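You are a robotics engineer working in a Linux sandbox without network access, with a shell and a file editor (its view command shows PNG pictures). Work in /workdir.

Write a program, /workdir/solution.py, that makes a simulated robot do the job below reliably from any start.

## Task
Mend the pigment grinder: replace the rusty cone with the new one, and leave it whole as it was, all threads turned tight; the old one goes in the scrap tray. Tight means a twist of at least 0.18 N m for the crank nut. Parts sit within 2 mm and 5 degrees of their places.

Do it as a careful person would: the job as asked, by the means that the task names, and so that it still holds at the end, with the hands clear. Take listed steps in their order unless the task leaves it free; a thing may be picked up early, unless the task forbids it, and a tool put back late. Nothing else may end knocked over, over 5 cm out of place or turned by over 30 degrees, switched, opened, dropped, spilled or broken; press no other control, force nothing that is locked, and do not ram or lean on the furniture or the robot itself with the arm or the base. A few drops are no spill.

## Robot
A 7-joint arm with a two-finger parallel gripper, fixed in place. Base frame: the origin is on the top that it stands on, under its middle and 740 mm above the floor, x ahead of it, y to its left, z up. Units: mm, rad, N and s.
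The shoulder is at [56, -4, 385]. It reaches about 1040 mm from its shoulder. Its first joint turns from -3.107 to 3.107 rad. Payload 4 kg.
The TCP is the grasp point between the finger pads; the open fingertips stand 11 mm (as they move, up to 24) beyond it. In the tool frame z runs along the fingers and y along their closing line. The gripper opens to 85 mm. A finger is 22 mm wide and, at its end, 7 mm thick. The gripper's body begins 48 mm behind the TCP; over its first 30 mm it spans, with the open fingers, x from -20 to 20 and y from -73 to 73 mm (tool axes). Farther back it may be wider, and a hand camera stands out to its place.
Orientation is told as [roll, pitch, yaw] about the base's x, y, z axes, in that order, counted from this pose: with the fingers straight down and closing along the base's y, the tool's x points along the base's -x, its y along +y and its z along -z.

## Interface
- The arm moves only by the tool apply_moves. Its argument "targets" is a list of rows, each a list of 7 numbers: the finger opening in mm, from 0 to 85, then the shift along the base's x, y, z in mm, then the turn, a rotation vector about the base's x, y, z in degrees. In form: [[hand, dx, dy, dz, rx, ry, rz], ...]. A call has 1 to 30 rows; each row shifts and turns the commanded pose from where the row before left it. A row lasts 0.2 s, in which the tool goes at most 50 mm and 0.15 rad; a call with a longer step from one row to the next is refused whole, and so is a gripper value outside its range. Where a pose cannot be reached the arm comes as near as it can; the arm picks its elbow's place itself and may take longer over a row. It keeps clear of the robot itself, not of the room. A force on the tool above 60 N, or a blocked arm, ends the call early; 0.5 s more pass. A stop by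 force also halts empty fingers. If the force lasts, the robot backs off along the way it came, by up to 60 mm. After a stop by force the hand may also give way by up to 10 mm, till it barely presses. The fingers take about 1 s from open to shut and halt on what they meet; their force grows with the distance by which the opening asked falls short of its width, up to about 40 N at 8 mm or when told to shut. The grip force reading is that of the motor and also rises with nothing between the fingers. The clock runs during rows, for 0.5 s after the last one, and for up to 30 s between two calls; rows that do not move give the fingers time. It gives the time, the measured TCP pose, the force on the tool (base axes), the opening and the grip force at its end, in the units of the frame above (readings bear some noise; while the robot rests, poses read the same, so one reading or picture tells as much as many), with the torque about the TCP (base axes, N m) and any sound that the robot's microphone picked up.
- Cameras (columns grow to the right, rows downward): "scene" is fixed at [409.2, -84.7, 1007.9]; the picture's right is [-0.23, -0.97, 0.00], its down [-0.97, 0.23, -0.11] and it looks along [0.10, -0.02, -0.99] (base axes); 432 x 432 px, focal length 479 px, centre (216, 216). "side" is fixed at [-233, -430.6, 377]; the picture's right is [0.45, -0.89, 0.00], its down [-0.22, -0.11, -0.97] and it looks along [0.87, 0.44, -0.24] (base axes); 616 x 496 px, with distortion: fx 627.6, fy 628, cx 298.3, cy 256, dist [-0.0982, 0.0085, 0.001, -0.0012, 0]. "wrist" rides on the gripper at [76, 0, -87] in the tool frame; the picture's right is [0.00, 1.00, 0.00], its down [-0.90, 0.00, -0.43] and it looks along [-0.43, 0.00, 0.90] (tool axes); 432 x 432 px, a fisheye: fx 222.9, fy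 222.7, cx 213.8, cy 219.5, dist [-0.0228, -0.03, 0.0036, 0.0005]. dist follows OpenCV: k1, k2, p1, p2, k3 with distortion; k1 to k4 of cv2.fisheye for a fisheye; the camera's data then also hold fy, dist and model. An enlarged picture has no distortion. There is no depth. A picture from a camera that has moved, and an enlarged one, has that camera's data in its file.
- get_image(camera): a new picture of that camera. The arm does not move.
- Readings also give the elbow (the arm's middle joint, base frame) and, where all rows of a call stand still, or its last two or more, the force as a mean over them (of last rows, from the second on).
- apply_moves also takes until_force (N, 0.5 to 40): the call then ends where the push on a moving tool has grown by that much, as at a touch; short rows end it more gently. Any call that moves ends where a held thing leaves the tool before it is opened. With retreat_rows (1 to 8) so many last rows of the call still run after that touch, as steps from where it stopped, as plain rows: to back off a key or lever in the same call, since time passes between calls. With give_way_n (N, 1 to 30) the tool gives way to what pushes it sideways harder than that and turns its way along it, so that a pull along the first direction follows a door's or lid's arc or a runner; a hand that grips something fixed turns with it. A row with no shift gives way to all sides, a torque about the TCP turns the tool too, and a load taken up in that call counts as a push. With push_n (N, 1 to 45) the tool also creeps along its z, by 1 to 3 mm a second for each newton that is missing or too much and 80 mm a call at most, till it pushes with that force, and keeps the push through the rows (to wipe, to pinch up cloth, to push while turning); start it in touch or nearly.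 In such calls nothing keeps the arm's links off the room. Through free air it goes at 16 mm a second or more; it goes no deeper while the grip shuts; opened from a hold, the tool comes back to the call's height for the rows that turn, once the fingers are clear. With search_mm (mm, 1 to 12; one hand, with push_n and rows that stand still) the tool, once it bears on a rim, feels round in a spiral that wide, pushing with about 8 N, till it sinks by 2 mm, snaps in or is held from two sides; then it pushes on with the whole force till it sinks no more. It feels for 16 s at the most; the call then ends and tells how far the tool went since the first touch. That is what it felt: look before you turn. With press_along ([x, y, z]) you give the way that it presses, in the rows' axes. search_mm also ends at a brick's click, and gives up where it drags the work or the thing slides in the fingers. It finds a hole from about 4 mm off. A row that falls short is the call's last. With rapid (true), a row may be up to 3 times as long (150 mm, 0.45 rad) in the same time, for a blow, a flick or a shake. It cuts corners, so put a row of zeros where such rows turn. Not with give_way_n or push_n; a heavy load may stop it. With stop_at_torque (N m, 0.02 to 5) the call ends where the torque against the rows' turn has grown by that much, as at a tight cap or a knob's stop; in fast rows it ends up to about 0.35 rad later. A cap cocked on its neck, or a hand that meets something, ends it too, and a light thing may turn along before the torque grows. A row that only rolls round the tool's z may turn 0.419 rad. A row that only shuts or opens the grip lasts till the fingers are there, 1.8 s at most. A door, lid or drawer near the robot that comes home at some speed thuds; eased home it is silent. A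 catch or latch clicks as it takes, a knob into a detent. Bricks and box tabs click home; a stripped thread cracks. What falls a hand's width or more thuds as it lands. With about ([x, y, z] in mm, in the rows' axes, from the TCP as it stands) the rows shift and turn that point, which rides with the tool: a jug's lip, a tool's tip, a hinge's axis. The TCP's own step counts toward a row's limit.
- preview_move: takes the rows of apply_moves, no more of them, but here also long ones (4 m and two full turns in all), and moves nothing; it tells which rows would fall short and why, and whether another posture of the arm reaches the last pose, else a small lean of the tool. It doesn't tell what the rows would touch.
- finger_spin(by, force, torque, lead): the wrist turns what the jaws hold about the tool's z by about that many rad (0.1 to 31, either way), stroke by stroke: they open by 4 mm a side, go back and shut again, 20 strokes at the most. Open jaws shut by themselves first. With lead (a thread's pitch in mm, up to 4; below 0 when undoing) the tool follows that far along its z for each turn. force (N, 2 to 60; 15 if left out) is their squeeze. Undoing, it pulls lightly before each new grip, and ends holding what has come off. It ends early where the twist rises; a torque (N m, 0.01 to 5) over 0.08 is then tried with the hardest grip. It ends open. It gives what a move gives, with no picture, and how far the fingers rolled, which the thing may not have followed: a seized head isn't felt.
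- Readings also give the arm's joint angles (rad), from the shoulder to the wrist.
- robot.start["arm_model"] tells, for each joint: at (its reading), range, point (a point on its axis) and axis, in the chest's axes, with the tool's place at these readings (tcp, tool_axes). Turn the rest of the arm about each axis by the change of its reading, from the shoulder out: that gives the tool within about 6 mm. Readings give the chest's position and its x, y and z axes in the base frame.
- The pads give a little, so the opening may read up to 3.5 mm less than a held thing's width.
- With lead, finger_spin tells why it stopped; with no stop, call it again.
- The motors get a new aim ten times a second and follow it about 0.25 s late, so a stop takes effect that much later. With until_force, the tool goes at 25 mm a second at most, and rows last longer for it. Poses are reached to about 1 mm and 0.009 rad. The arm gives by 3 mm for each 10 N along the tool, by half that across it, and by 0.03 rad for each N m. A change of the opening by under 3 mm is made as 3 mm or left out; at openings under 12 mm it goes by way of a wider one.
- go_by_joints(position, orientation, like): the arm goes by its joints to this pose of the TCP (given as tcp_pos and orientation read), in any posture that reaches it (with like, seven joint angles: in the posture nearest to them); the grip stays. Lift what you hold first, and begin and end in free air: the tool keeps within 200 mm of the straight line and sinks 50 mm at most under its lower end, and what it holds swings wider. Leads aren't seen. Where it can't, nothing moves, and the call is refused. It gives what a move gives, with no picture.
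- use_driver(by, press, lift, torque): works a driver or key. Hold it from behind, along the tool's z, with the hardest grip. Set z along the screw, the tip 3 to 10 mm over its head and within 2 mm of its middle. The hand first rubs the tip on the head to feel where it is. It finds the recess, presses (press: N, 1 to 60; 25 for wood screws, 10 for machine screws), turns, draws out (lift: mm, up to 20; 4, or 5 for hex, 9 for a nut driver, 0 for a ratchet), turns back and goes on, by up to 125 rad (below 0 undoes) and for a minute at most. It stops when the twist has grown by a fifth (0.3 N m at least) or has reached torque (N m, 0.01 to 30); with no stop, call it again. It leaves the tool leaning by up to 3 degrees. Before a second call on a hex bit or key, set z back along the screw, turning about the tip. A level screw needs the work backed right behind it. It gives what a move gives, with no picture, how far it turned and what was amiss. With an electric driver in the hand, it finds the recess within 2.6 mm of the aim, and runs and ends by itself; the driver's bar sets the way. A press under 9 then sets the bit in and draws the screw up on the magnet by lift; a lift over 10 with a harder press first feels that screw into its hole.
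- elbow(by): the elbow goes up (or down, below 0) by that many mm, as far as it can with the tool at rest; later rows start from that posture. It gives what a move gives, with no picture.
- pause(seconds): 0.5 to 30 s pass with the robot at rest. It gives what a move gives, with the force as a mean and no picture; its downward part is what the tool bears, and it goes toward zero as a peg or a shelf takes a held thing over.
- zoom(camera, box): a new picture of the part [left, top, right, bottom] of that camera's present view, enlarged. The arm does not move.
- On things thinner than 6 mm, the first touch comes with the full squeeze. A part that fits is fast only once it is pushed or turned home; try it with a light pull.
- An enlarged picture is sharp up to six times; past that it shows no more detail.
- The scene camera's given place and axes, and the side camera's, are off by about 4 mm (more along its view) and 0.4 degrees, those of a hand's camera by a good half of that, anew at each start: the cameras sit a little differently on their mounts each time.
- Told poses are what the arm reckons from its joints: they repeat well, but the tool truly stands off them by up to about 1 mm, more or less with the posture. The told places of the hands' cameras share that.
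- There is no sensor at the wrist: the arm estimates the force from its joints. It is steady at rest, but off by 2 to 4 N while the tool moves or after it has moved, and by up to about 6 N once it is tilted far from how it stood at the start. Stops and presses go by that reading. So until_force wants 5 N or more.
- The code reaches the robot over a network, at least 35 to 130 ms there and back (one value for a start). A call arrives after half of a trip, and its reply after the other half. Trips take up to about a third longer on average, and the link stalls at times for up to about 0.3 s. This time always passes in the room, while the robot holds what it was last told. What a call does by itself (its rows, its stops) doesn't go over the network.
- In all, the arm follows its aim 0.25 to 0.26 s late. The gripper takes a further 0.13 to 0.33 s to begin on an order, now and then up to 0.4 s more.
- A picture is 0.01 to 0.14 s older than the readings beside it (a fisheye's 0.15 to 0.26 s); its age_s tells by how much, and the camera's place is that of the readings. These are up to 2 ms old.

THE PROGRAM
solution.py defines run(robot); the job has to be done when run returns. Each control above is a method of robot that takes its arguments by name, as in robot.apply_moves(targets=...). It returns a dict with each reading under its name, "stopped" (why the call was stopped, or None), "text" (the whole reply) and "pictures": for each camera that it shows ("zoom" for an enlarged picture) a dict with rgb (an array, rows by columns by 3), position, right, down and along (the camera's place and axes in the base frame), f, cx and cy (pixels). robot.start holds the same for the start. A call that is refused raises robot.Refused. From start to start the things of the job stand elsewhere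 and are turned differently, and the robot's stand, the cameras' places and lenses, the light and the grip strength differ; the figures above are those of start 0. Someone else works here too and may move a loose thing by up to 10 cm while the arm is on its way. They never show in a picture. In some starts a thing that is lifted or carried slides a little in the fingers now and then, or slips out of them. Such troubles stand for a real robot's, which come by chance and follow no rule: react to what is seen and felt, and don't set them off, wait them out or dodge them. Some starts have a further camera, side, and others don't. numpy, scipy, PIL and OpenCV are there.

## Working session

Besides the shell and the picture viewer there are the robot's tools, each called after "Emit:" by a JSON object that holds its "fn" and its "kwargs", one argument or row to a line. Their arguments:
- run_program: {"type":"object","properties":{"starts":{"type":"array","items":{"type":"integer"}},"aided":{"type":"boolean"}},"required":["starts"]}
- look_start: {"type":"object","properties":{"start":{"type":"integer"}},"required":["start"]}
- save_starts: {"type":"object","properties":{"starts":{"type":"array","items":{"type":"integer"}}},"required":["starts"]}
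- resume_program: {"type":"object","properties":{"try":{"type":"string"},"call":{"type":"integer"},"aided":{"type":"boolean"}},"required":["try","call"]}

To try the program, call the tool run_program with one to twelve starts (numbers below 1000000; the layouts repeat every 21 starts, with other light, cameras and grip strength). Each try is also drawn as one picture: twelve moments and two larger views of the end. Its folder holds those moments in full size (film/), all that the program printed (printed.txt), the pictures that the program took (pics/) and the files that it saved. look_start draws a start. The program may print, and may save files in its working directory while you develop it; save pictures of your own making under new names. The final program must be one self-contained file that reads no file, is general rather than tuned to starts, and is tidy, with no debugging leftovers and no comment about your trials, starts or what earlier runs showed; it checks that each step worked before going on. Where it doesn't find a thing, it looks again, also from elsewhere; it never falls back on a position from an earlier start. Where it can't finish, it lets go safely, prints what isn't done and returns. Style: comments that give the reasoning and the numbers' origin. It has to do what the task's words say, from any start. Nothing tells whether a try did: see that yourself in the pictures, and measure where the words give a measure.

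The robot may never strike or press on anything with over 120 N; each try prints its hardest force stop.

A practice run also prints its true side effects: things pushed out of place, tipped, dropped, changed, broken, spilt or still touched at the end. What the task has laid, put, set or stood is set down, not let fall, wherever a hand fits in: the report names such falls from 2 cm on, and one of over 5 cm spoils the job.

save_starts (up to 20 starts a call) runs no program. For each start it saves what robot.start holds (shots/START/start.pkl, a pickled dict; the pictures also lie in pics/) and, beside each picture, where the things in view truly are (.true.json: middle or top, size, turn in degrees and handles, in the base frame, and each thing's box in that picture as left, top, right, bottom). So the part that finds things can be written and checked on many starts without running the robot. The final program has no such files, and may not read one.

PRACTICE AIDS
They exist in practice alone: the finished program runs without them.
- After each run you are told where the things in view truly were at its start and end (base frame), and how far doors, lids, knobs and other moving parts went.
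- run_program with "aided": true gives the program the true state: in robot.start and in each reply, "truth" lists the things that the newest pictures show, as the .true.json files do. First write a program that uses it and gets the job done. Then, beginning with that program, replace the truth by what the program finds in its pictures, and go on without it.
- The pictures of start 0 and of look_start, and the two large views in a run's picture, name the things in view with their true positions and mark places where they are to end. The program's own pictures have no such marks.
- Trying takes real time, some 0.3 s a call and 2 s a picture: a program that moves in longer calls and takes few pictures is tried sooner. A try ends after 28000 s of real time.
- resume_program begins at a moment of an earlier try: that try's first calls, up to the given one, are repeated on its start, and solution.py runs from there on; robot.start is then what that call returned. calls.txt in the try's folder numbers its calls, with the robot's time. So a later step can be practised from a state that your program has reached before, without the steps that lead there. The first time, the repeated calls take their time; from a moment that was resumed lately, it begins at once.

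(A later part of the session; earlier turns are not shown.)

Emit:
{"fn": "run_program", "kwargs": {
  "starts": [118,122,123,124,125,126,127,128,129,130,131,132]
}}

```text
start 118: the program ran to its end; ended at 633 s after 388 calls; force stops 0; side effects: none; picture: runs/061_start118/film.png
truly, at the start (base frame, mm): pigment grinder middle [236.0, 493.0, 65.0], turned 113.0 degrees; new cone middle [162.0, 277.0, 22.0], turned -164.0 degrees; grinder hopper middle [236.0, 493.0, 68.0], turned 113.0 degrees; hopper cover middle [236.0, 493.0, 95.0], turned 113.0 degrees; grinder crank middle [224.0, 520.0, 121.0], turned 113.0 degrees; crank nut middle [236.0, 493.0, 128.0], turned 113.0 degrees; scrap top [154.0, 714.0, 4.0], turned 95.0 degrees; grinder leaflet middle [-32.0, 460.0, 133.0], turned 90.0 degrees; etching paper middle [-270.0, 310.0, 110.0], its own corners [[-195.0, 405.0, 110.0], [-345.0, 405.0, 110.0], [-345.0, 215.0, 110.0], [-195.0, 215.0, 110.0]], 100% lying open; etching paper middle [-460.0, 310.0, 110.0], its own corners [[-385.0, 405.0, 110.0], [-535.0, 405.0, 110.0], [-535.0, 215.0, 110.0], [-385.0, 215.0, 110.0]], 100% lying open
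truly, at the end (base frame, mm): pigment grinder middle [236.0, 493.0, 65.0], turned 113.0 degrees; new cone middle [236.0, 493.0, 63.0], turned -163.0 degrees; grinder hopper middle [236.0, 493.0, 68.0], turned 113.0 degrees; hopper cover middle [236.0, 493.0, 95.0], turned 113.0 degrees; grinder crank middle [225.0, 520.0, 121.0], turned 112.0 degrees; crank nut middle [236.0, 493.0, 128.0], turned -161.0 degrees; rusty cone middle [154.0, 712.0, 21.0], turned 117.0 degrees; scrap top [154.0, 714.0, 4.0], turned 95.0 degrees; grinder leaflet middle [-32.0, 460.0, 133.0], turned 90.0 degrees; scrap tray middle [154.0, 714.0, 13.0], turned 95.0 degrees; letter r block middle [282.0, 200.0, 12.0], turned 76.0 degrees; spares board middle [157.0, 224.0, 9.0], turned 97.0 degrees

start 122: the program ran to its end; ended at 609 s after 370 calls; force stops 0; side effects: none; picture: runs/061_start122/film.png
truly, at the start (base frame, mm): pigment grinder middle [536.0, -107.0, 65.0], turned 29.0 degrees; new cone middle [261.0, -25.0, 22.0], turned -87.0 degrees; grinder hopper middle [536.0, -107.0, 68.0], turned 29.0 degrees; hopper cover middle [536.0, -107.0, 95.0], turned 29.0 degrees; grinder crank middle [562.0, -93.0, 121.0], turned 29.0 degrees; crank nut middle [536.0, -107.0, 128.0], turned 29.0 degrees; scrap top [686.0, -50.0, 4.0], turned -6.0 degrees; letter r block middle [200.0, -182.0, 12.0], turned -14.0 degrees
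truly, at the end (base frame, mm): pigment grinder middle [536.0, -107.0, 65.0], turned 29.0 degrees; new cone middle [537.0, -107.0, 63.0], turned -93.0 degrees; grinder hopper middle [537.0, -107.0, 68.0], turned 29.0 degrees; hopper cover middle [536.0, -107.0, 95.0], turned 30.0 degrees; grinder crank middle [562.0, -94.0, 121.0], turned 28.0 degrees; crank nut middle [536.0, -107.0, 128.0], turned 137.0 degrees; rusty cone middle [686.0, -50.0, 21.0], turned 37.0 degrees; scrap top [686.0, -50.0, 4.0], turned -6.0 degrees; scrap tray middle [686.0, -50.0, 13.0], turned -6.0 degrees; grinder leaflet middle [388.0, 130.0, 133.0], turned 1.0 degrees; letter r block middle [200.0, -182.0, 12.0], turned -14.0 degrees; spares board middle [210.0, -35.0, 9.0], turned 6.0 degrees
truly, parts that move: white flat box right back ear turns from 90 (shut) to 0 (open) degrees: 0 at the start, 0 to 0 on the way, 0 at the end; white flat box right lid wing turns from 90 (shut) to 0 (open) degrees: 0 at the start, 0 to 0 on the way, 0 at the end; white flat box right side turns from 90 (shut) to 0 (open) degrees: 0 at the start, 0 to 0 on the way, 0 at the end; white flat box right front ear turns from 90 (shut) to 0 (open) degrees: -0 at the start, -0 to -0 on the way, -0 at the end; watercolour tin lid turns from 0 (shut) to 112 (open) degrees: 112 at the start, 112 to 112 on the way, 112 at the end

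start 123: the program ran to its end; ended at 603 s after 390 calls; force stops 0; side effects: none; picture: runs/061_start123/film.png
truly, at the start (base frame, mm): pigment grinder middle [434.0, -77.0, 65.0], turned 47.0 degrees; new cone middle [302.0, -12.0, 25.0], turned 44.0 degrees; grinder hopper middle [434.0, -77.0, 68.0], turned 47.0 degrees; hopper cover middle [434.0, -77.0, 95.0], turned 47.0 degrees; grinder crank middle [454.0, -56.0, 121.0], turned 47.0 degrees; crank nut middle [434.0, -77.0, 128.0], turned 47.0 degrees; scrap top [716.0, 11.0, 4.0], turned -6.0 degrees; grinder leaflet middle [399.0, 181.0, 133.0], turned 2.0 degrees; spares board middle [264.0, -11.0, 9.0], turned -11.0 degrees; etching paper middle [310.0, 420.0, 110.0], its own corners [[405.0, 345.0, 110.0], [405.0, 495.0, 110.0], [215.0, 495.0, 110.0], [215.0, 345.0, 110.0]], 100% lying open
truly, at the end (base frame, mm): pigment grinder middle [434.0, -77.0, 65.0], turned 47.0 degrees; new cone middle [434.0, -77.0, 63.0], turned 35.0 degrees; grinder hopper middle [435.0, -77.0, 68.0], turned 45.0 degrees; hopper cover middle [434.0, -77.0, 95.0], turned 56.0 degrees; grinder crank middle [454.0, -56.0, 121.0], turned 45.0 degrees; crank nut middle [434.0, -77.0, 128.0], turned 145.0 degrees; rusty cone middle [716.0, 10.0, 21.0], turned 69.0 degrees; scrap top [716.0, 11.0, 4.0], turned -6.0 degrees; spares board middle [264.0, -11.0, 9.0], turned -11.0 degrees; grinder leaflet middle [399.0, 181.0, 133.0], turned 2.0 degrees; letter r block middle [200.0, -132.0, 12.0], turned -14.0 degrees; scrap tray middle [716.0, 11.0, 13.0], turned -6.0 degrees
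truly, parts that move: white flat box right side turns from 90 (shut) to 0 (open) degrees: 0 at the start, 0 to 0 on the way, 0 at the end; white flat box right back ear turns from 90 (shut) to 0 (open) degrees: 0 at the start, 0 to 0 on the way, 0 at the end; white flat box right front ear turns from 90 (shut) to 0 (open) degrees: -0 at the start, -0 to -0 on the way, -0 at the end; white flat box front wall turns from 90 (shut) to 0 (open) degrees: -0 at the start, -0 to -0 on the way, -0 at the end; white flat box back wall turns from 90 (shut) to 0 (open) degrees: -0 at the start, -0 to -0 on the way, -0 at the end; white flat box inner wall turns from 90 (shut) to 0 (open) degrees: -0 at the start, -0 to -0 on the way, -0 at the end; white flat box right lid wing turns from 90 (shut) to 0 (open) degrees: 0 at the start, 0 to 0 on the way, 0 at the end; watercolour tin lid turns from 0 (shut) to 112 (open) degrees: 112 at the start, 112 to 112 on the way, 112 at the end

start 124: the program ran to its end; ended at 821 s after 376 calls; force stops 0; side effects: none; picture: runs/061_start124/film.png
truly, at the start (base frame, mm): pigment grinder middle [233.0, 488.0, 65.0], turned 117.0 degrees; new cone middle [154.0, 235.0, 25.0], turned 110.0 degrees; grinder hopper middle [233.0, 488.0, 68.0], turned 117.0 degrees; hopper cover middle [233.0, 488.0, 95.0], turned 117.0 degrees; grinder crank middle [219.0, 514.0, 121.0], turned 117.0 degrees; crank nut middle [233.0, 488.0, 128.0], turned 117.0 degrees; scrap top [159.0, 662.0, 4.0], turned 72.0 degrees; grinder leaflet middle [-32.0, 442.0, 133.0], turned 90.0 degrees; etching paper middle [-270.0, 310.0, 110.0], its own corners [[-195.0, 405.0, 110.0], [-345.0, 405.0, 110.0], [-345.0, 215.0,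 110.0], [-195.0, 215.0, 110.0]], 100% lying open
truly, at the end (base frame, mm): pigment grinder middle [232.0, 488.0, 65.0], turned 117.0 degrees; new cone middle [232.0, 487.0, 63.0], turned 112.0 degrees; grinder hopper middle [232.0, 488.0, 68.0], turned 117.0 degrees; hopper cover middle [233.0, 488.0, 95.0], turned 117.0 degrees; grinder crank middle [220.0, 514.0, 121.0], turned 116.0 degrees; crank nut middle [232.0, 488.0, 128.0], turned -151.0 degrees; rusty cone middle [159.0, 663.0, 21.0], turned 128.0 degrees; scrap top [159.0, 662.0, 4.0], turned 72.0 degrees; grinder leaflet middle [-32.0, 442.0, 133.0], turned 90.0 degrees; scrap tray middle [159.0, 662.0, 13.0], turned 72.0 degrees; spares board middle [154.0, 235.0, 9.0], turned 110.0 degrees; letter r block middle [282.0, 200.0, 12.0], turned 76.0 degrees
truly, parts that move: white flat box right back ear turns from 90 (shut) to 0 (open) degrees: 0 at the start, 0 to 0 on the way, 0 at the end; white flat box right side turns from 90 (shut) to 0 (open) degrees: 0 at the start, 0 to 0 on the way, 0 at the end; white flat box right lid wing turns from 90 (shut) to 0 (open) degrees: 0 at the start, 0 to 0 on the way, 0 at the end; white flat box back wall turns from 90 (shut) to 0 (open) degrees: -0 at the start, -0 to -0 on the way, -0 at the end; white flat box right front ear turns from 90 (shut) to 0 (open) degrees: -0 at the start, -0 to -0 on the way, -0 at the end; white flat box inner wall turns from 90 (shut) to 0 (open) degrees: -0 at the start, -0 to -0 on the way, -0 at the end; white flat box front wall turns from 90 (shut) to 0 (open) degrees: -0 at the start, -0 to -0 on the way, -0 at the end; white flat box lid turns from 90 (shut) to 0 (open) degrees: 0 at the start, 0 to 0 on the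 way, 0 at the end
Stopped: the nut doesn't get tight. Not done: screw on the nut and tighten it.

start 125: the program ran to its end; ended at 586 s after 370 calls; force stops 0; side effects: none; picture: runs/061_start125/film.png
truly, at the start (base frame, mm): pigment grinder middle [344.0, -92.0, 65.0], turned 64.0 degrees; new cone middle [197.0, -54.0, 25.0], turned -122.0 degrees; grinder hopper middle [344.0, -92.0, 68.0], turned 64.0 degrees; hopper cover middle [344.0, -92.0, 95.0], turned 64.0 degrees; grinder crank middle [357.0, -66.0, 121.0], turned 64.0 degrees; crank nut middle [344.0, -92.0, 128.0], turned 64.0 degrees; scrap top [619.0, -56.0, 4.0], turned -15.0 degrees; letter r block middle [100.0, -182.0, 12.0], turned -14.0 degrees
truly, at the end (base frame, mm): pigment grinder middle [344.0, -92.0, 65.0], turned 64.0 degrees; new cone middle [344.0, -91.0, 63.0], turned -119.0 degrees; grinder hopper middle [344.0, -92.0, 68.0], turned 64.0 degrees; hopper cover middle [344.0, -92.0, 95.0], turned 63.0 degrees; grinder crank middle [357.0, -66.0, 121.0], turned 64.0 degrees; crank nut middle [344.0, -92.0, 128.0], turned 142.0 degrees; rusty cone middle [620.0, -56.0, 21.0], turned 76.0 degrees; scrap top [619.0, -56.0, 4.0], turned -15.0 degrees; grinder leaflet middle [360.0, 132.0, 133.0], turned 0.0 degrees; spares board middle [160.0, -30.0, 9.0], turned 0.0 degrees; letter r block middle [100.0, -182.0, 12.0], turned -14.0 degrees; scrap tray middle [619.0, -56.0, 13.0], turned -15.0 degrees

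start 126: the program ran to its end; ended at 624 s after 392 calls; force stops 0; side effects: none; picture: runs/061_start126/film.png
truly, at the start (base frame, mm): pigment grinder middle [435.0, -20.0, 65.0], turned -11.0 degrees; new cone middle [213.0, -12.0, 25.0], turned -17.0 degrees; grinder hopper middle [435.0, -20.0, 68.0], turned -11.0 degrees; hopper cover middle [435.0, -20.0, 95.0], turned -11.0 degrees; grinder crank middle [464.0, -25.0, 121.0], turned -11.0 degrees; crank nut middle [435.0, -20.0, 128.0], turned -11.0 degrees; scrap top [736.0, -11.0, 4.0], turned 7.0 degrees; scrap tray middle [736.0, -11.0, 13.0], turned 7.0 degrees; grinder leaflet middle [450.0, 181.0, 133.0], turned -1.0 degrees; letter r block middle [200.0, -132.0, 12.0], turned -14.0 degrees; spares board middle [213.0, -12.0, 9.0], turned -17.0 degrees
truly, at the end (base frame, mm): pigment grinder middle [435.0, -20.0, 65.0], turned -11.0 degrees; new cone middle [435.0, -19.0, 63.0], turned -25.0 degrees; grinder hopper middle [435.0, -19.0, 68.0], turned -14.0 degrees; hopper cover middle [435.0, -20.0, 95.0], turned -11.0 degrees; grinder crank middle [464.0, -25.0, 121.0], turned -12.0 degrees; crank nut middle [435.0, -20.0, 128.0], turned 112.0 degrees; rusty cone middle [737.0, -12.0, 21.0], turned -9.0 degrees; scrap top [736.0, -11.0, 4.0], turned 7.0 degrees; grinder leaflet middle [450.0, 181.0, 133.0], turned -1.0 degrees; spares board middle [213.0, -11.0, 9.0], turned -17.0 degrees; letter r block middle [200.0, -132.0, 12.0], turned -14.0 degrees; scrap tray middle [736.0, -11.0, 13.0], turned 7.0 degrees

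start 127: the program ran to its end; ended at 754 s after 432 calls; force stops 0; side effects: none; picture: runs/061_start127/film.png
truly, at the start (base frame, mm): pigment grinder middle [459.0, -146.0, 65.0], turned 31.0 degrees; new cone middle [226.0, -43.0, 25.0], turned 154.0 degrees; grinder hopper middle [459.0, -146.0, 68.0], turned 31.0 degrees; hopper cover middle [459.0, -146.0, 95.0], turned 31.0 degrees; grinder crank middle [484.0, -131.0, 121.0], turned 31.0 degrees; crank nut middle [459.0, -146.0, 128.0], turned 31.0 degrees; scrap top [666.0, -54.0, 4.0], turned 8.0 degrees; grinder leaflet middle [423.0, 132.0, 133.0], turned 0.0 degrees; etching paper middle [260.0, 370.0, 110.0], its own corners [[355.0, 295.0, 110.0], [355.0, 445.0, 110.0], [165.0, 445.0, 110.0], [165.0, 295.0, 110.0]], 100% lying open
truly, at the end (base frame, mm): pigment grinder middle [459.0, -146.0, 65.0], turned 31.0 degrees; new cone middle [459.0, -146.0, 63.0], turned 147.0 degrees; grinder hopper middle [459.0, -147.0, 68.0], turned -33.0 degrees; hopper cover middle [459.0, -147.0, 95.0], turned 32.0 degrees; grinder crank middle [484.0, -131.0, 121.0], turned 31.0 degrees; crank nut middle [459.0, -146.0, 128.0], turned 120.0 degrees; rusty cone middle [666.0, -53.0, 21.0], turned 50.0 degrees; scrap top [666.0, -54.0, 4.0], turned 8.0 degrees; grinder leaflet middle [423.0, 132.0, 133.0], turned 0.0 degrees; scrap tray middle [666.0, -54.0, 13.0], turned 8.0 degrees; letter r block middle [150.0, -182.0, 12.0], turned -14.0 degrees; spares board middle [184.0, -34.0, 9.0], turned 12.0 degrees

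start 128: the program ran to its end; ended at 644 s after 390 calls; force stops 0; side effects: none; picture: runs/061_start128/film.png
truly, at the start (base frame, mm): pigment grinder middle [236.0, 490.0, 65.0], turned 128.0 degrees; new cone middle [153.0, 269.0, 23.0], turned 107.0 degrees; grinder hopper middle [236.0, 490.0, 68.0], turned 128.0 degrees; hopper cover middle [236.0, 490.0, 95.0], turned 128.0 degrees; grinder crank middle [218.0, 513.0, 121.0], turned 128.0 degrees; crank nut middle [236.0, 490.0, 128.0], turned 128.0 degrees; scrap top [149.0, 738.0, 4.0], turned 88.0 degrees; letter r block middle [282.0, 200.0, 12.0], turned 76.0 degrees; spares board middle [124.0, 223.0, 9.0], turned 86.0 degrees; grinder leaflet middle [-32.0, 460.0, 133.0], turned 90.0 degrees
truly, at the end (base frame, mm): pigment grinder middle [235.0, 490.0, 65.0], turned 128.0 degrees; new cone middle [236.0, 489.0, 63.0], turned 103.0 degrees; grinder hopper middle [235.0, 490.0, 68.0], turned 127.0 degrees; hopper cover middle [235.0, 489.0, 95.0], turned 128.0 degrees; grinder crank middle [217.0, 512.0, 121.0], turned 129.0 degrees; crank nut middle [235.0, 490.0, 128.0], turned -131.0 degrees; rusty cone middle [150.0, 733.0, 21.0], turned 151.0 degrees; scrap top [149.0, 738.0, 4.0], turned 88.0 degrees; grinder leaflet middle [-32.0, 460.0, 133.0], turned 90.0 degrees; letter r block middle [282.0, 200.0, 12.0], turned 76.0 degrees; scrap tray middle [149.0, 738.0, 13.0], turned 88.0 degrees; spares board middle [124.0, 223.0, 9.0], turned 86.0 degrees

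start 129: the program ran to its end; ended at 612 s after 371 calls; force stops 0; side effects: none; picture: runs/061_start129/film.png
truly, at the start (base frame, mm): pigment grinder middle [466.0, -44.0, 65.0], turned 47.0 degrees; new cone middle [296.0, -29.0, 22.0], turned 173.0 degrees; grinder hopper middle [466.0, -44.0, 68.0], turned 47.0 degrees; hopper cover middle [466.0, -44.0, 95.0], turned 47.0 degrees; grinder crank middle [486.0, -23.0, 121.0], turned 47.0 degrees; crank nut middle [466.0, -44.0, 128.0], turned 47.0 degrees; scrap top [707.0, -1.0, 4.0], turned -4.0 degrees; grinder leaflet middle [466.0, 179.0, 133.0], turned 0.0 degrees; scrap tray middle [707.0, -1.0, 13.0], turned -4.0 degrees
truly, at the end (base frame, mm): pigment grinder middle [466.0, -44.0, 65.0], turned 47.0 degrees; new cone middle [466.0, -44.0, 63.0], turned 174.0 degrees; grinder hopper middle [467.0, -44.0, 68.0], turned 48.0 degrees; hopper cover middle [466.0, -44.0, 95.0], turned 52.0 degrees; grinder crank middle [486.0, -22.0, 121.0], turned 48.0 degrees; crank nut middle [466.0, -44.0, 128.0], turned 151.0 degrees; rusty cone middle [706.0, -1.0, 21.0], turned 54.0 degrees; scrap top [707.0, -1.0, 4.0], turned -4.0 degrees; grinder leaflet middle [466.0, 179.0, 133.0], turned 0.0 degrees; spares board middle [240.0, 8.0, 9.0], turned 4.0 degrees; scrap tray middle [707.0, -1.0, 13.0], turned -4.0 degrees; letter r block middle [200.0, -132.0, 12.0], turned -14.0 degrees

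start 130: the program ran to its end; ended at 667 s after 395 calls; force stops 0; side effects: none; picture: runs/061_start130/film.png
truly, at the start (base frame, mm): pigment grinder middle [467.0, -96.0, 65.0], turned 20.0 degrees; new cone middle [255.0, -72.0, 22.0], turned -33.0 degrees; grinder hopper middle [467.0, -96.0, 68.0], turned 20.0 degrees; hopper cover middle [467.0, -96.0, 95.0], turned 20.0 degrees; grinder crank middle [494.0, -86.0, 121.0], turned 20.0 degrees; crank nut middle [467.0, -96.0, 128.0], turned 20.0 degrees; scrap top [664.0, -56.0, 4.0], turned -18.0 degrees; grinder leaflet middle [410.0, 132.0, 133.0], turned 0.0 degrees; etching paper middle [260.0, 370.0, 110.0], its own corners [[355.0, 295.0, 110.0], [355.0, 445.0, 110.0], [165.0, 445.0, 110.0], [165.0, 295.0, 110.0]], 100% lying open; scrap tray middle [664.0, -56.0, 13.0], turned -18.0 degrees
truly, at the end (base frame, mm): pigment grinder middle [467.0, -96.0, 65.0], turned 20.0 degrees; new cone middle [467.0, -96.0, 63.0], turned -27.0 degrees; grinder hopper middle [468.0, -95.0, 68.0], turned 21.0 degrees; hopper cover middle [467.0, -96.0, 95.0], turned 8.0 degrees; grinder crank middle [494.0, -86.0, 121.0], turned 19.0 degrees; crank nut middle [467.0, -96.0, 128.0], turned 145.0 degrees; rusty cone middle [665.0, -57.0, 21.0], turned 16.0 degrees; scrap top [664.0, -56.0, 4.0], turned -18.0 degrees; grinder leaflet middle [410.0, 132.0, 133.0], turned 0.0 degrees; scrap tray middle [664.0, -56.0, 13.0], turned -18.0 degrees; spares board middle [195.0, -52.0, 9.0], turned 10.0 degrees; letter r block middle [150.0, -182.0, 12.0], turned -14.0 degrees

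start 131: the program ran to its end; ended at 589 s after 375 calls; force stops 0; side effects: none; picture: runs/061_start131/film.png
truly, at the start (base frame, mm): pigment grinder middle [393.0, -69.0, 65.0], turned 33.0 degrees; new cone middle [250.0, 23.0, 25.0], turned -2.0 degrees; grinder hopper middle [393.0, -69.0, 68.0], turned 33.0 degrees; hopper cover middle [393.0, -69.0, 95.0], turned 33.0 degrees; grinder crank middle [417.0, -54.0, 121.0], turned 33.0 degrees; crank nut middle [393.0, -69.0, 128.0], turned 33.0 degrees; scrap top [734.0, -2.0, 4.0], turned -2.0 degrees; grinder leaflet middle [460.0, 182.0, 133.0], turned 0.0 degrees; spares board middle [250.0, 23.0, 9.0], turned -2.0 degrees; etching paper middle [310.0, 420.0, 110.0], its own corners [[405.0, 345.0, 110.0], [405.0, 495.0, 110.0], [215.0, 495.0, 110.0], [215.0, 345.0, 110.0]], 100% lying open
truly, at the end (base frame, mm): pigment grinder middle [392.0, -69.0, 65.0], turned 33.0 degrees; new cone middle [392.0, -70.0, 63.0], turned -21.0 degrees; grinder hopper middle [392.0, -69.0, 68.0], turned 32.0 degrees; hopper cover middle [392.0, -69.0, 95.0], turned 33.0 degrees; grinder crank middle [417.0, -54.0, 121.0], turned 32.0 degrees; crank nut middle [392.0, -69.0, 128.0], turned 136.0 degrees; rusty cone middle [733.0, -2.0, 21.0], turned 44.0 degrees; scrap top [734.0, -2.0, 4.0], turned -2.0 degrees; letter r block middle [200.0, -132.0, 12.0], turned -14.0 degrees; spares board middle [250.0, 22.0, 9.0], turned -2.0 degrees; grinder leaflet middle [460.0, 182.0, 133.0], turned 0.0 degrees
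truly, parts that move: white flat box right side turns from 90 (shut) to 0 (open) degrees: 0 at the start, 0 to 0 on the way, 0 at the end; white flat box right front ear turns from 90 (shut) to 0 (open) degrees: -0 at the start, -0 to -0 on the way, -0 at the end; white flat box right back ear turns from 90 (shut) to 0 (open) degrees: 0 at the start, 0 to 0 on the way, 0 at the end; white flat box right lid wing turns from 90 (shut) to 0 (open) degrees: 0 at the start, 0 to 0 on the way, 0 at the end; watercolour tin lid turns from 0 (shut) to 112 (open) degrees: 112 at the start, 112 to 112 on the way, 112 at the end

start 132: the program ran to its end; ended at 606 s after 373 calls; force stops 0; side effects: none; picture: runs/061_start132/film.png
truly, at the start (base frame, mm): pigment grinder middle [307.0, 250.0, 65.0], turned 4.0 degrees; new cone middle [189.0, 158.0, 23.0], turned -55.0 degrees; grinder hopper middle [307.0, 250.0, 68.0], turned 4.0 degrees; hopper cover middle [307.0, 250.0, 95.0], turned 4.0 degrees; grinder crank middle [336.0, 252.0, 121.0], turned 4.0 degrees; crank nut middle [307.0, 250.0, 128.0], turned 4.0 degrees; scrap top [428.0, 419.0, 4.0], turned 48.0 degrees
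truly, at the end (base frame, mm): pigment grinder middle [306.0, 250.0, 65.0], turned 4.0 degrees; new cone middle [306.0, 249.0, 63.0], turned -67.0 degrees; grinder hopper middle [307.0, 250.0, 68.0], turned 4.0 degrees; hopper cover middle [306.0, 250.0, 95.0], turned 4.0 degrees; grinder crank middle [335.0, 253.0, 121.0], turned 6.0 degrees; crank nut middle [306.0, 250.0, 128.0], turned 103.0 degrees; rusty cone middle [427.0, 419.0, 21.0], turned 8.0 degrees; scrap top [428.0, 419.0, 4.0], turned 48.0 degrees; grinder leaflet middle [167.0, 427.0, 133.0], turned 44.0 degrees; scrap tray middle [428.0, 419.0, 13.0], turned 48.0 degrees; spares board middle [128.0, 154.0, 9.0], turned 59.0 degrees; letter r block middle [199.0, 13.0, 12.0], turned 31.0 degrees
```

```bash
cd /workdir; cmp core_v11.py solution.py && echo same; tail -22 runs/061_start124/calls.txt; for s in 118 122 123 125 126 127 128 129 130 131 132; do echo $s $(grep -c finger_spin runs/061_start$s/calls.txt); done | tr '\n' ';'; echo; for d in runs/054_* runs/058_* runs/059_*; do grep -c finger_spin $d/calls.txt; done | sort | uniq -c; grep -h -A1 "force=30" runs/0[34]*/log.txt | cut -c1-330 | tail -24
```

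```text
same
355 508.8 s apply_moves
356 512.3 s apply_moves
357 513.5 s apply_moves
358 517.0 s apply_moves
359 518.1 s apply_moves
360 518.8 s apply_moves
361 522.6 s apply_moves
362 523.9 s apply_moves
363 527.5 s apply_moves
364 585.8 s finger_spin
365 598.4 s finger_spin
366 622.5 s finger_spin
367 634.7 s finger_spin
368 662.4 s finger_spin
369 694.5 s finger_spin
370 706.7 s finger_spin
371 735.3 s finger_spin
372 747.8 s finger_spin
373 777.5 s finger_spin
374 806.6 s finger_spin
375 819.5 s finger_spin
376 820.8 s apply_moves
118 3;122 3;123 3;125 3;126 3;127 4;128 3;129 3;130 3;131 3;132 3;
      1 0
     33 3
      1 4
      1 5
  641  tighten (0.02 True) ((120.00 -136.00) (106.00 110.00) (0.00 113.00)) (113.00 113.00 113.00)
  654  .c420 0 by=6.283185307179586 force=30 torque=0.3 lead=1.25 (235.60 492.20 148.10) F (2.40 -0.90 1.40) tz -0.05 gap 41.30 fingers rolled: 0.017 | strokes: 2 | stopped: the twist at the wrist rose to the torque asked for
  654  tighten (0.02 True) ((120.00 -137.00) (106.00 110.00) (0.00 113.00)) (113.00 113.00 113.00)
--
  582  .c385 0 by=6.283185307179586 force=30 torque=0.3 lead=1.25 (536.20 -108.40 148.50) F (1.70 -0.50 -0.60) tz 0.12 gap 41.60 fingers rolled: 1.798 | strokes: 4 | stopped: the twist at the wrist rose to the torque asked for
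  582  tighten (1.80 True) ((120.00 135.00) (106.00 27.00) (0.00 29.00)) (29.00 29.00 29.00)
  595  .c386 0 by=6.283185307179586 force=30 torque=0.3 lead=1.25 (536.20 -108.60 148.30) F (0.30 -0.20 0.20) tz 0.12 gap 41.20 fingers rolled: 0.017 | strokes: 2 | stopped: the twist at the wrist rose to the torque asked for
  595  tighten (0.02 True) ((120.00 127.00) (106.00 27.00) (0.00 29.00)) (29.00 29.00 29.00)
  607  .c387 0 by=6.283185307179586 force=30 torque=0.3 lead=1.25 (536.20 -108.50 148.30) F (-0.20 0.50 0.40) tz 0.19 gap 41.20 fingers rolled: 0.017 | strokes: 2 | stopped: the twist at the wrist rose to the torque asked for
  607  tighten (0.02 True) ((120.00 127.00) (106.00 27.00) (0.00 29.00)) (29.00 29.00 29.00)
--
  576  .c382 0 by=6.283185307179586 force=30 torque=0.3 lead=1.25 (343.70 -91.90 148.10) F (-1.10 -0.70 0.30) tz 0.15 gap 42.30 fingers rolled: 2.321 | strokes: 4 | stopped: the twist at the wrist rose to the torque asked for
  576  tighten (2.32 True) ((120.00 164.00) (106.00 63.00) (0.00 64.00)) (64.00 64.00 64.00)
  589  .c383 0 by=6.283185307179586 force=30 torque=0.3 lead=1.25 (343.70 -92.20 147.90) F (0.40 0.20 0.90) tz 0.09 gap 41.20 fingers rolled: 0.017 | strokes: 2 | stopped: the twist at the wrist rose to the torque asked for
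  589  tighten (0.02 True) ((120.00 160.00) (106.00 63.00) (0.00 64.00)) (64.00 64.00 64.00)
  601  .c384 0 by=6.283185307179586 force=30 torque=0.3 lead=1.25 (343.70 -92.10 147.90) F (0.20 -0.70 0.50) tz 0.13 gap 41.20 fingers rolled: 0.017 | strokes: 2 | stopped: the twist at the wrist rose to the torque asked for
  601  tighten (0.02 True) ((120.00 160.00) (106.00 63.00) (0.00 64.00)) (64.00 64.00 64.00)
--
 1020  .c136 0 by=6.283185307179586 force=30 torque=0.3 lead=1.25 (236.20 492.70 147.90) F (1.50 -0.70 -0.60) tz 0.04 gap 41.30 fingers rolled: 2.025 | strokes: 3 | stopped: the twist at the wrist rose to the torque asked for
 1020  tighten (2.02 True) ((120.00 -150.00) (106.00 112.00) (0.00 113.00)) None
 1032  .c137 0 by=6.283185307179586 force=30 torque=0.3 lead=1.25 (236.10 492.70 147.80) F (3.10 -1.30 -0.30) tz -0.06 gap 41.30 fingers rolled: 0.017 | strokes: 2 | stopped: the twist at the wrist rose to the torque asked for
 1032  tighten (0.02 True) ((120.00 -152.00) (106.00 112.00) (0.00 113.00)) None
 1045  .c138 0 by=6.283185307179586 force=30 torque=0.3 lead=1.25 (235.80 492.60 147.80) F (2.40 0.10 -1.00) tz 0.00 gap 41.30 fingers rolled: 0.035 | strokes: 2 | stopped: the twist at the wrist rose to the torque asked for
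 1045  tighten (0.04 True) ((120.00 -155.00) (106.00 112.00) (0.00 113.00)) None
```

```bash
cd /workdir; cmp solution.py core_v11.py && echo same; wc -l solution.py; ls; grep -n "def " solution.py
```

```text
same
1714 solution.py
A.png
B.png
C.png
D.png
E.png
aided1.py
cal.pkl
cam.png
cones.pkl
core.py
core_v1.py
core_v10.py
core_v11.py
core_v2.py
core_v3.py
core_v4.py
core_v5.py
core_v6a.py
core_v6b.py
core_v7.py
core_v7a.py
core_v8.py
core_v9.py
dat.py
dev_last.py
e1.py
e2.py
e3.py
ex1.py
ex2.py
ex3.py
ex4.py
ex5.py
ex6.py
f76.png
f83.png
g1.py
g2.py
g3.py
g4.py
g5.py
g6.py
g7.py
knob.npy
lg.sh
lib0.py
maps.pkl
mk.sh
mkback.py
mkr.sh
mkstate.py
mkx.py
mont.py
o.png
ortho.py
pics
pr.sh
q1.py
q10.py
q11.py
q12.py
q13.py
q14.py
q15.py
q16.py
q17.py
q18.py
q19.py
q2.py
q20.py
q21.py
q22.py
q23.py
q24.py
q3.py
q4.py
q5.py
q6.py
q7.py
q8.py
q9.py
r1.py
r10.py
r11.py
r12.py
r2.py
r3.py
r4.py
r5.py
r6.py
r7.py
r8.py
r9.py
runs
s89a.png
s89b.png
s89c.png
s89d.png
s90.png
s92.png
s92a.png
s92b.png
s96.png
s97.png
sc.py
sheet.png
sheet.py
shots
smoke.py
solution.py
start0
summ.py
surveys.pkl
t1.py
tail.py
tcal.pkl
uu.py
vis.py
vv.py
wide.pkl
x_brk.py
x_brk2.py
x_drop.py
x_fol.py
x_hop.py
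x_lay.py
x_lay2.py
x_post.py
x_pt.py
x_rec.py
x_slide.py
x_tumble.py
x_yaw.py
33:def turn(vector):
37:def wrap(angle):
41:def way(angle):
46:def length(vector):
50:def tilt_of(axis):
56:def yaw_of(axes):
62:def tool_axes(heading, tilt=(0, 0, 0)):
67:def grid(centre, half, step):
81:def rim(height, radius, side=0, count=48, flank=0.0):
88:def straight(start, end, count=16):
94:def shifted(shape, offset):
98:def bore(height):
123:    def __init__(self, name, shape, colour, face, top, radius, pinch, width, seat, lever=None):
136:    def middle(self):
140:    def extent(self):
156:def make_parts():
180:    def __init__(self, part, shape, face, pinch, roll=0.0, lever=None):
189:def overturned_poses(part):
211:    def __init__(self, name, colour, edges, hull, up, front, grip, width, roll=0.0, push=0.0):
227:def end_edges(height, radius, outwards, up):
233:def fallen_crank(angle):
253:def fallen_round(part, profile, angle, grip, roll, *marks):
263:def fallen_poses(part):
286:def within(colours, limits):
293:    def __init__(self, picture, correction=np.zeros(6), wood=None, hand=None):
304:    def correct(self, correction):
309:    def local(self, points):
312:    def pixels(self, points):
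316:    def scale(self, point):
320:    def shows(self, pixels):
324:    def sample(image, pixels):
329:    def tints(self):
333:    def wood_colour(self):
339:    def colours(self, points):
345:    def smoothed(self, sigma):
349:    def edge_field(self, sigma):
359:    def behind_fingers(self, points):
367:    def outline(self, shape, foot, axes):
379:    def match(self, shape, feet, axes, blur=0.2):
393:    def nearest_edges(self, pixels, normals, reach):
406:def refine(views, shape, foot, axes, lift=0.0, tilt=0.0, yaw=0.0):
412:    def pose(change):
415:    def misses(change):
436:def best_place(view, shape, foot, axes, half):
444:def locate(view, shape, foot, axes, half):
449:def best_yaw(view, shape, foot, yaws, axes=UPRIGHT):
454:def best_tilt(views, part, foot, axes, tilts):
463:def peaks(scores, places, count, apart):
470:def has_colour(view, part, foot, axes):
475:def candidates(view, part, centre, half):
493:def measure(views, part):
517:def find_fallen(view, part, feet):
535:def red_bases(view, centre, half):
541:    def share(mask, region):
549:def blue_tray(view, centre, half):
566:    def __init__(self, views, grinder):
581:    def parallax(maps):
589:    def distance(self, mask):
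592:    def grown(self, mask, by):
595:    def forget(self, point, radius):
599:    def index(self, points):
604:    def inset(self, points):
608:    def clearance(self, points):
627:    def __init__(self, robot):
641:    def read(self, reply):
647:    def azimuth(self, point):
650:    def radius(self, point):
653:    def lean(self, point, tilt=np.zeros(3)):
659:    def follow(self, poses, **options):
683:    def move(self, position, axes=None, step=45, settle=False, **options):
700:    def roll(self, angle, about, rise=0.0):
708:    def fingers(self, opening):
712:    def tighten(self, angle, lead, torque):
719:    def look(self, point, radius):
734:    def hold(self, part):
739:    def carried(self):
743:    def twist(self):
747:    def carry(self, foot, axes=None, step=32, **options):
770:    def __init__(self, robot):
779:    def steps(self):
788:    def attempt(self, step):
801:    def rise(self, height=TRAVEL_HEIGHT):
815:    def draw_off(self, part, level):
826:    def travel(self, position, axes):
836:    def look_down(self, point, radius, height=SURVEY_HEIGHT):
846:    def survey(self):
871:    def grinder_guesses(self):
885:    def find_grinder(self, guesses):
896:    def stack_shape(self):
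906:    def sight_grinder(self, view, half=8):
921:    def sight_base(self, view, yaws):
925:    def calibrate(self):
932:        def misses(unknown):
961:    def search_places(self, first):
974:    def find_tray(self):
981:    def lose(self, part):
986:    def find_on_spindle(self, part):
1004:    def find(self, part):
1026:    def is_unclaimed(self, feet, part):
1032:    def seek_standing(self, part, view, place):
1052:    def seek_fallen(self, part, view, place):
1064:    def close_views(self, part):
1080:    def sight(self, part, half=8):
1094:    def sight_held(self, slid=False):
1119:    def gap_to_things(self, points, ignore):
1133:    def gap_to_stack(self, points):
1139:    def room(self, part, feet, heading, opening):
1152:    def places_for(self, part):
1167:    def free_spot(self, part):
1181:    def gap_in_air(self, points, ignore):
1190:    def leaning_spot(self, part, stance):
1217:    def approach(self, part):
1238:    def pick(self, part):
1250:        def grip_point():
1271:    def grip(self, part):
1279:    def take_up(self, part):
1288:    def hover_over_grinder(self):
1297:    def follow_grinder(self):
1310:    def upright_axes(self, heading):
1315:    def lower(self, foot):
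1327:    def release(self):
1334:    def set_down(self, foot, axes):
1351:    def stand_up(self, part, pose):
1370:    def lay_on_back(self, crank):
1376:    def take_fallen(self, part):
1392:    def faces_chamfer(self, middle):
1404:    def lean_over(self, foot, axes):
1413:    def straighten(self):
1417:    def grip_leaning(self, part):
1442:    def roll_over(self, part):
1457:    def park(self, part):
1464:    def scrap(self):
1481:    def bring_over_spindle(self, heading=None):
1485:        def axes():
1499:    def line_up_hopper(self):
1514:    def push_past(self, height):
1526:    def fit(self, part):
1551:    def check_seat(self, part):
1557:    def point_crank(self):
1562:        def miss():
1581:    def turn_nut(self, sense):
1597:    def nut_is_loose(self):
1607:    def reach_for_nut(self, sense):
1619:    def unscrew(self):
1630:    def start_thread(self):
1649:    def screw_on(self):
1674:    def inspect(self):
1685:    def clear_away(self):
1702:def run(robot):
```

```bash
cd /workdir; ls -d */061_start124 061_start124 2>/dev/null; find . -maxdepth 3 -name "061_start124" ; 
```

```text
runs/061_start124
./runs/061_start124
```

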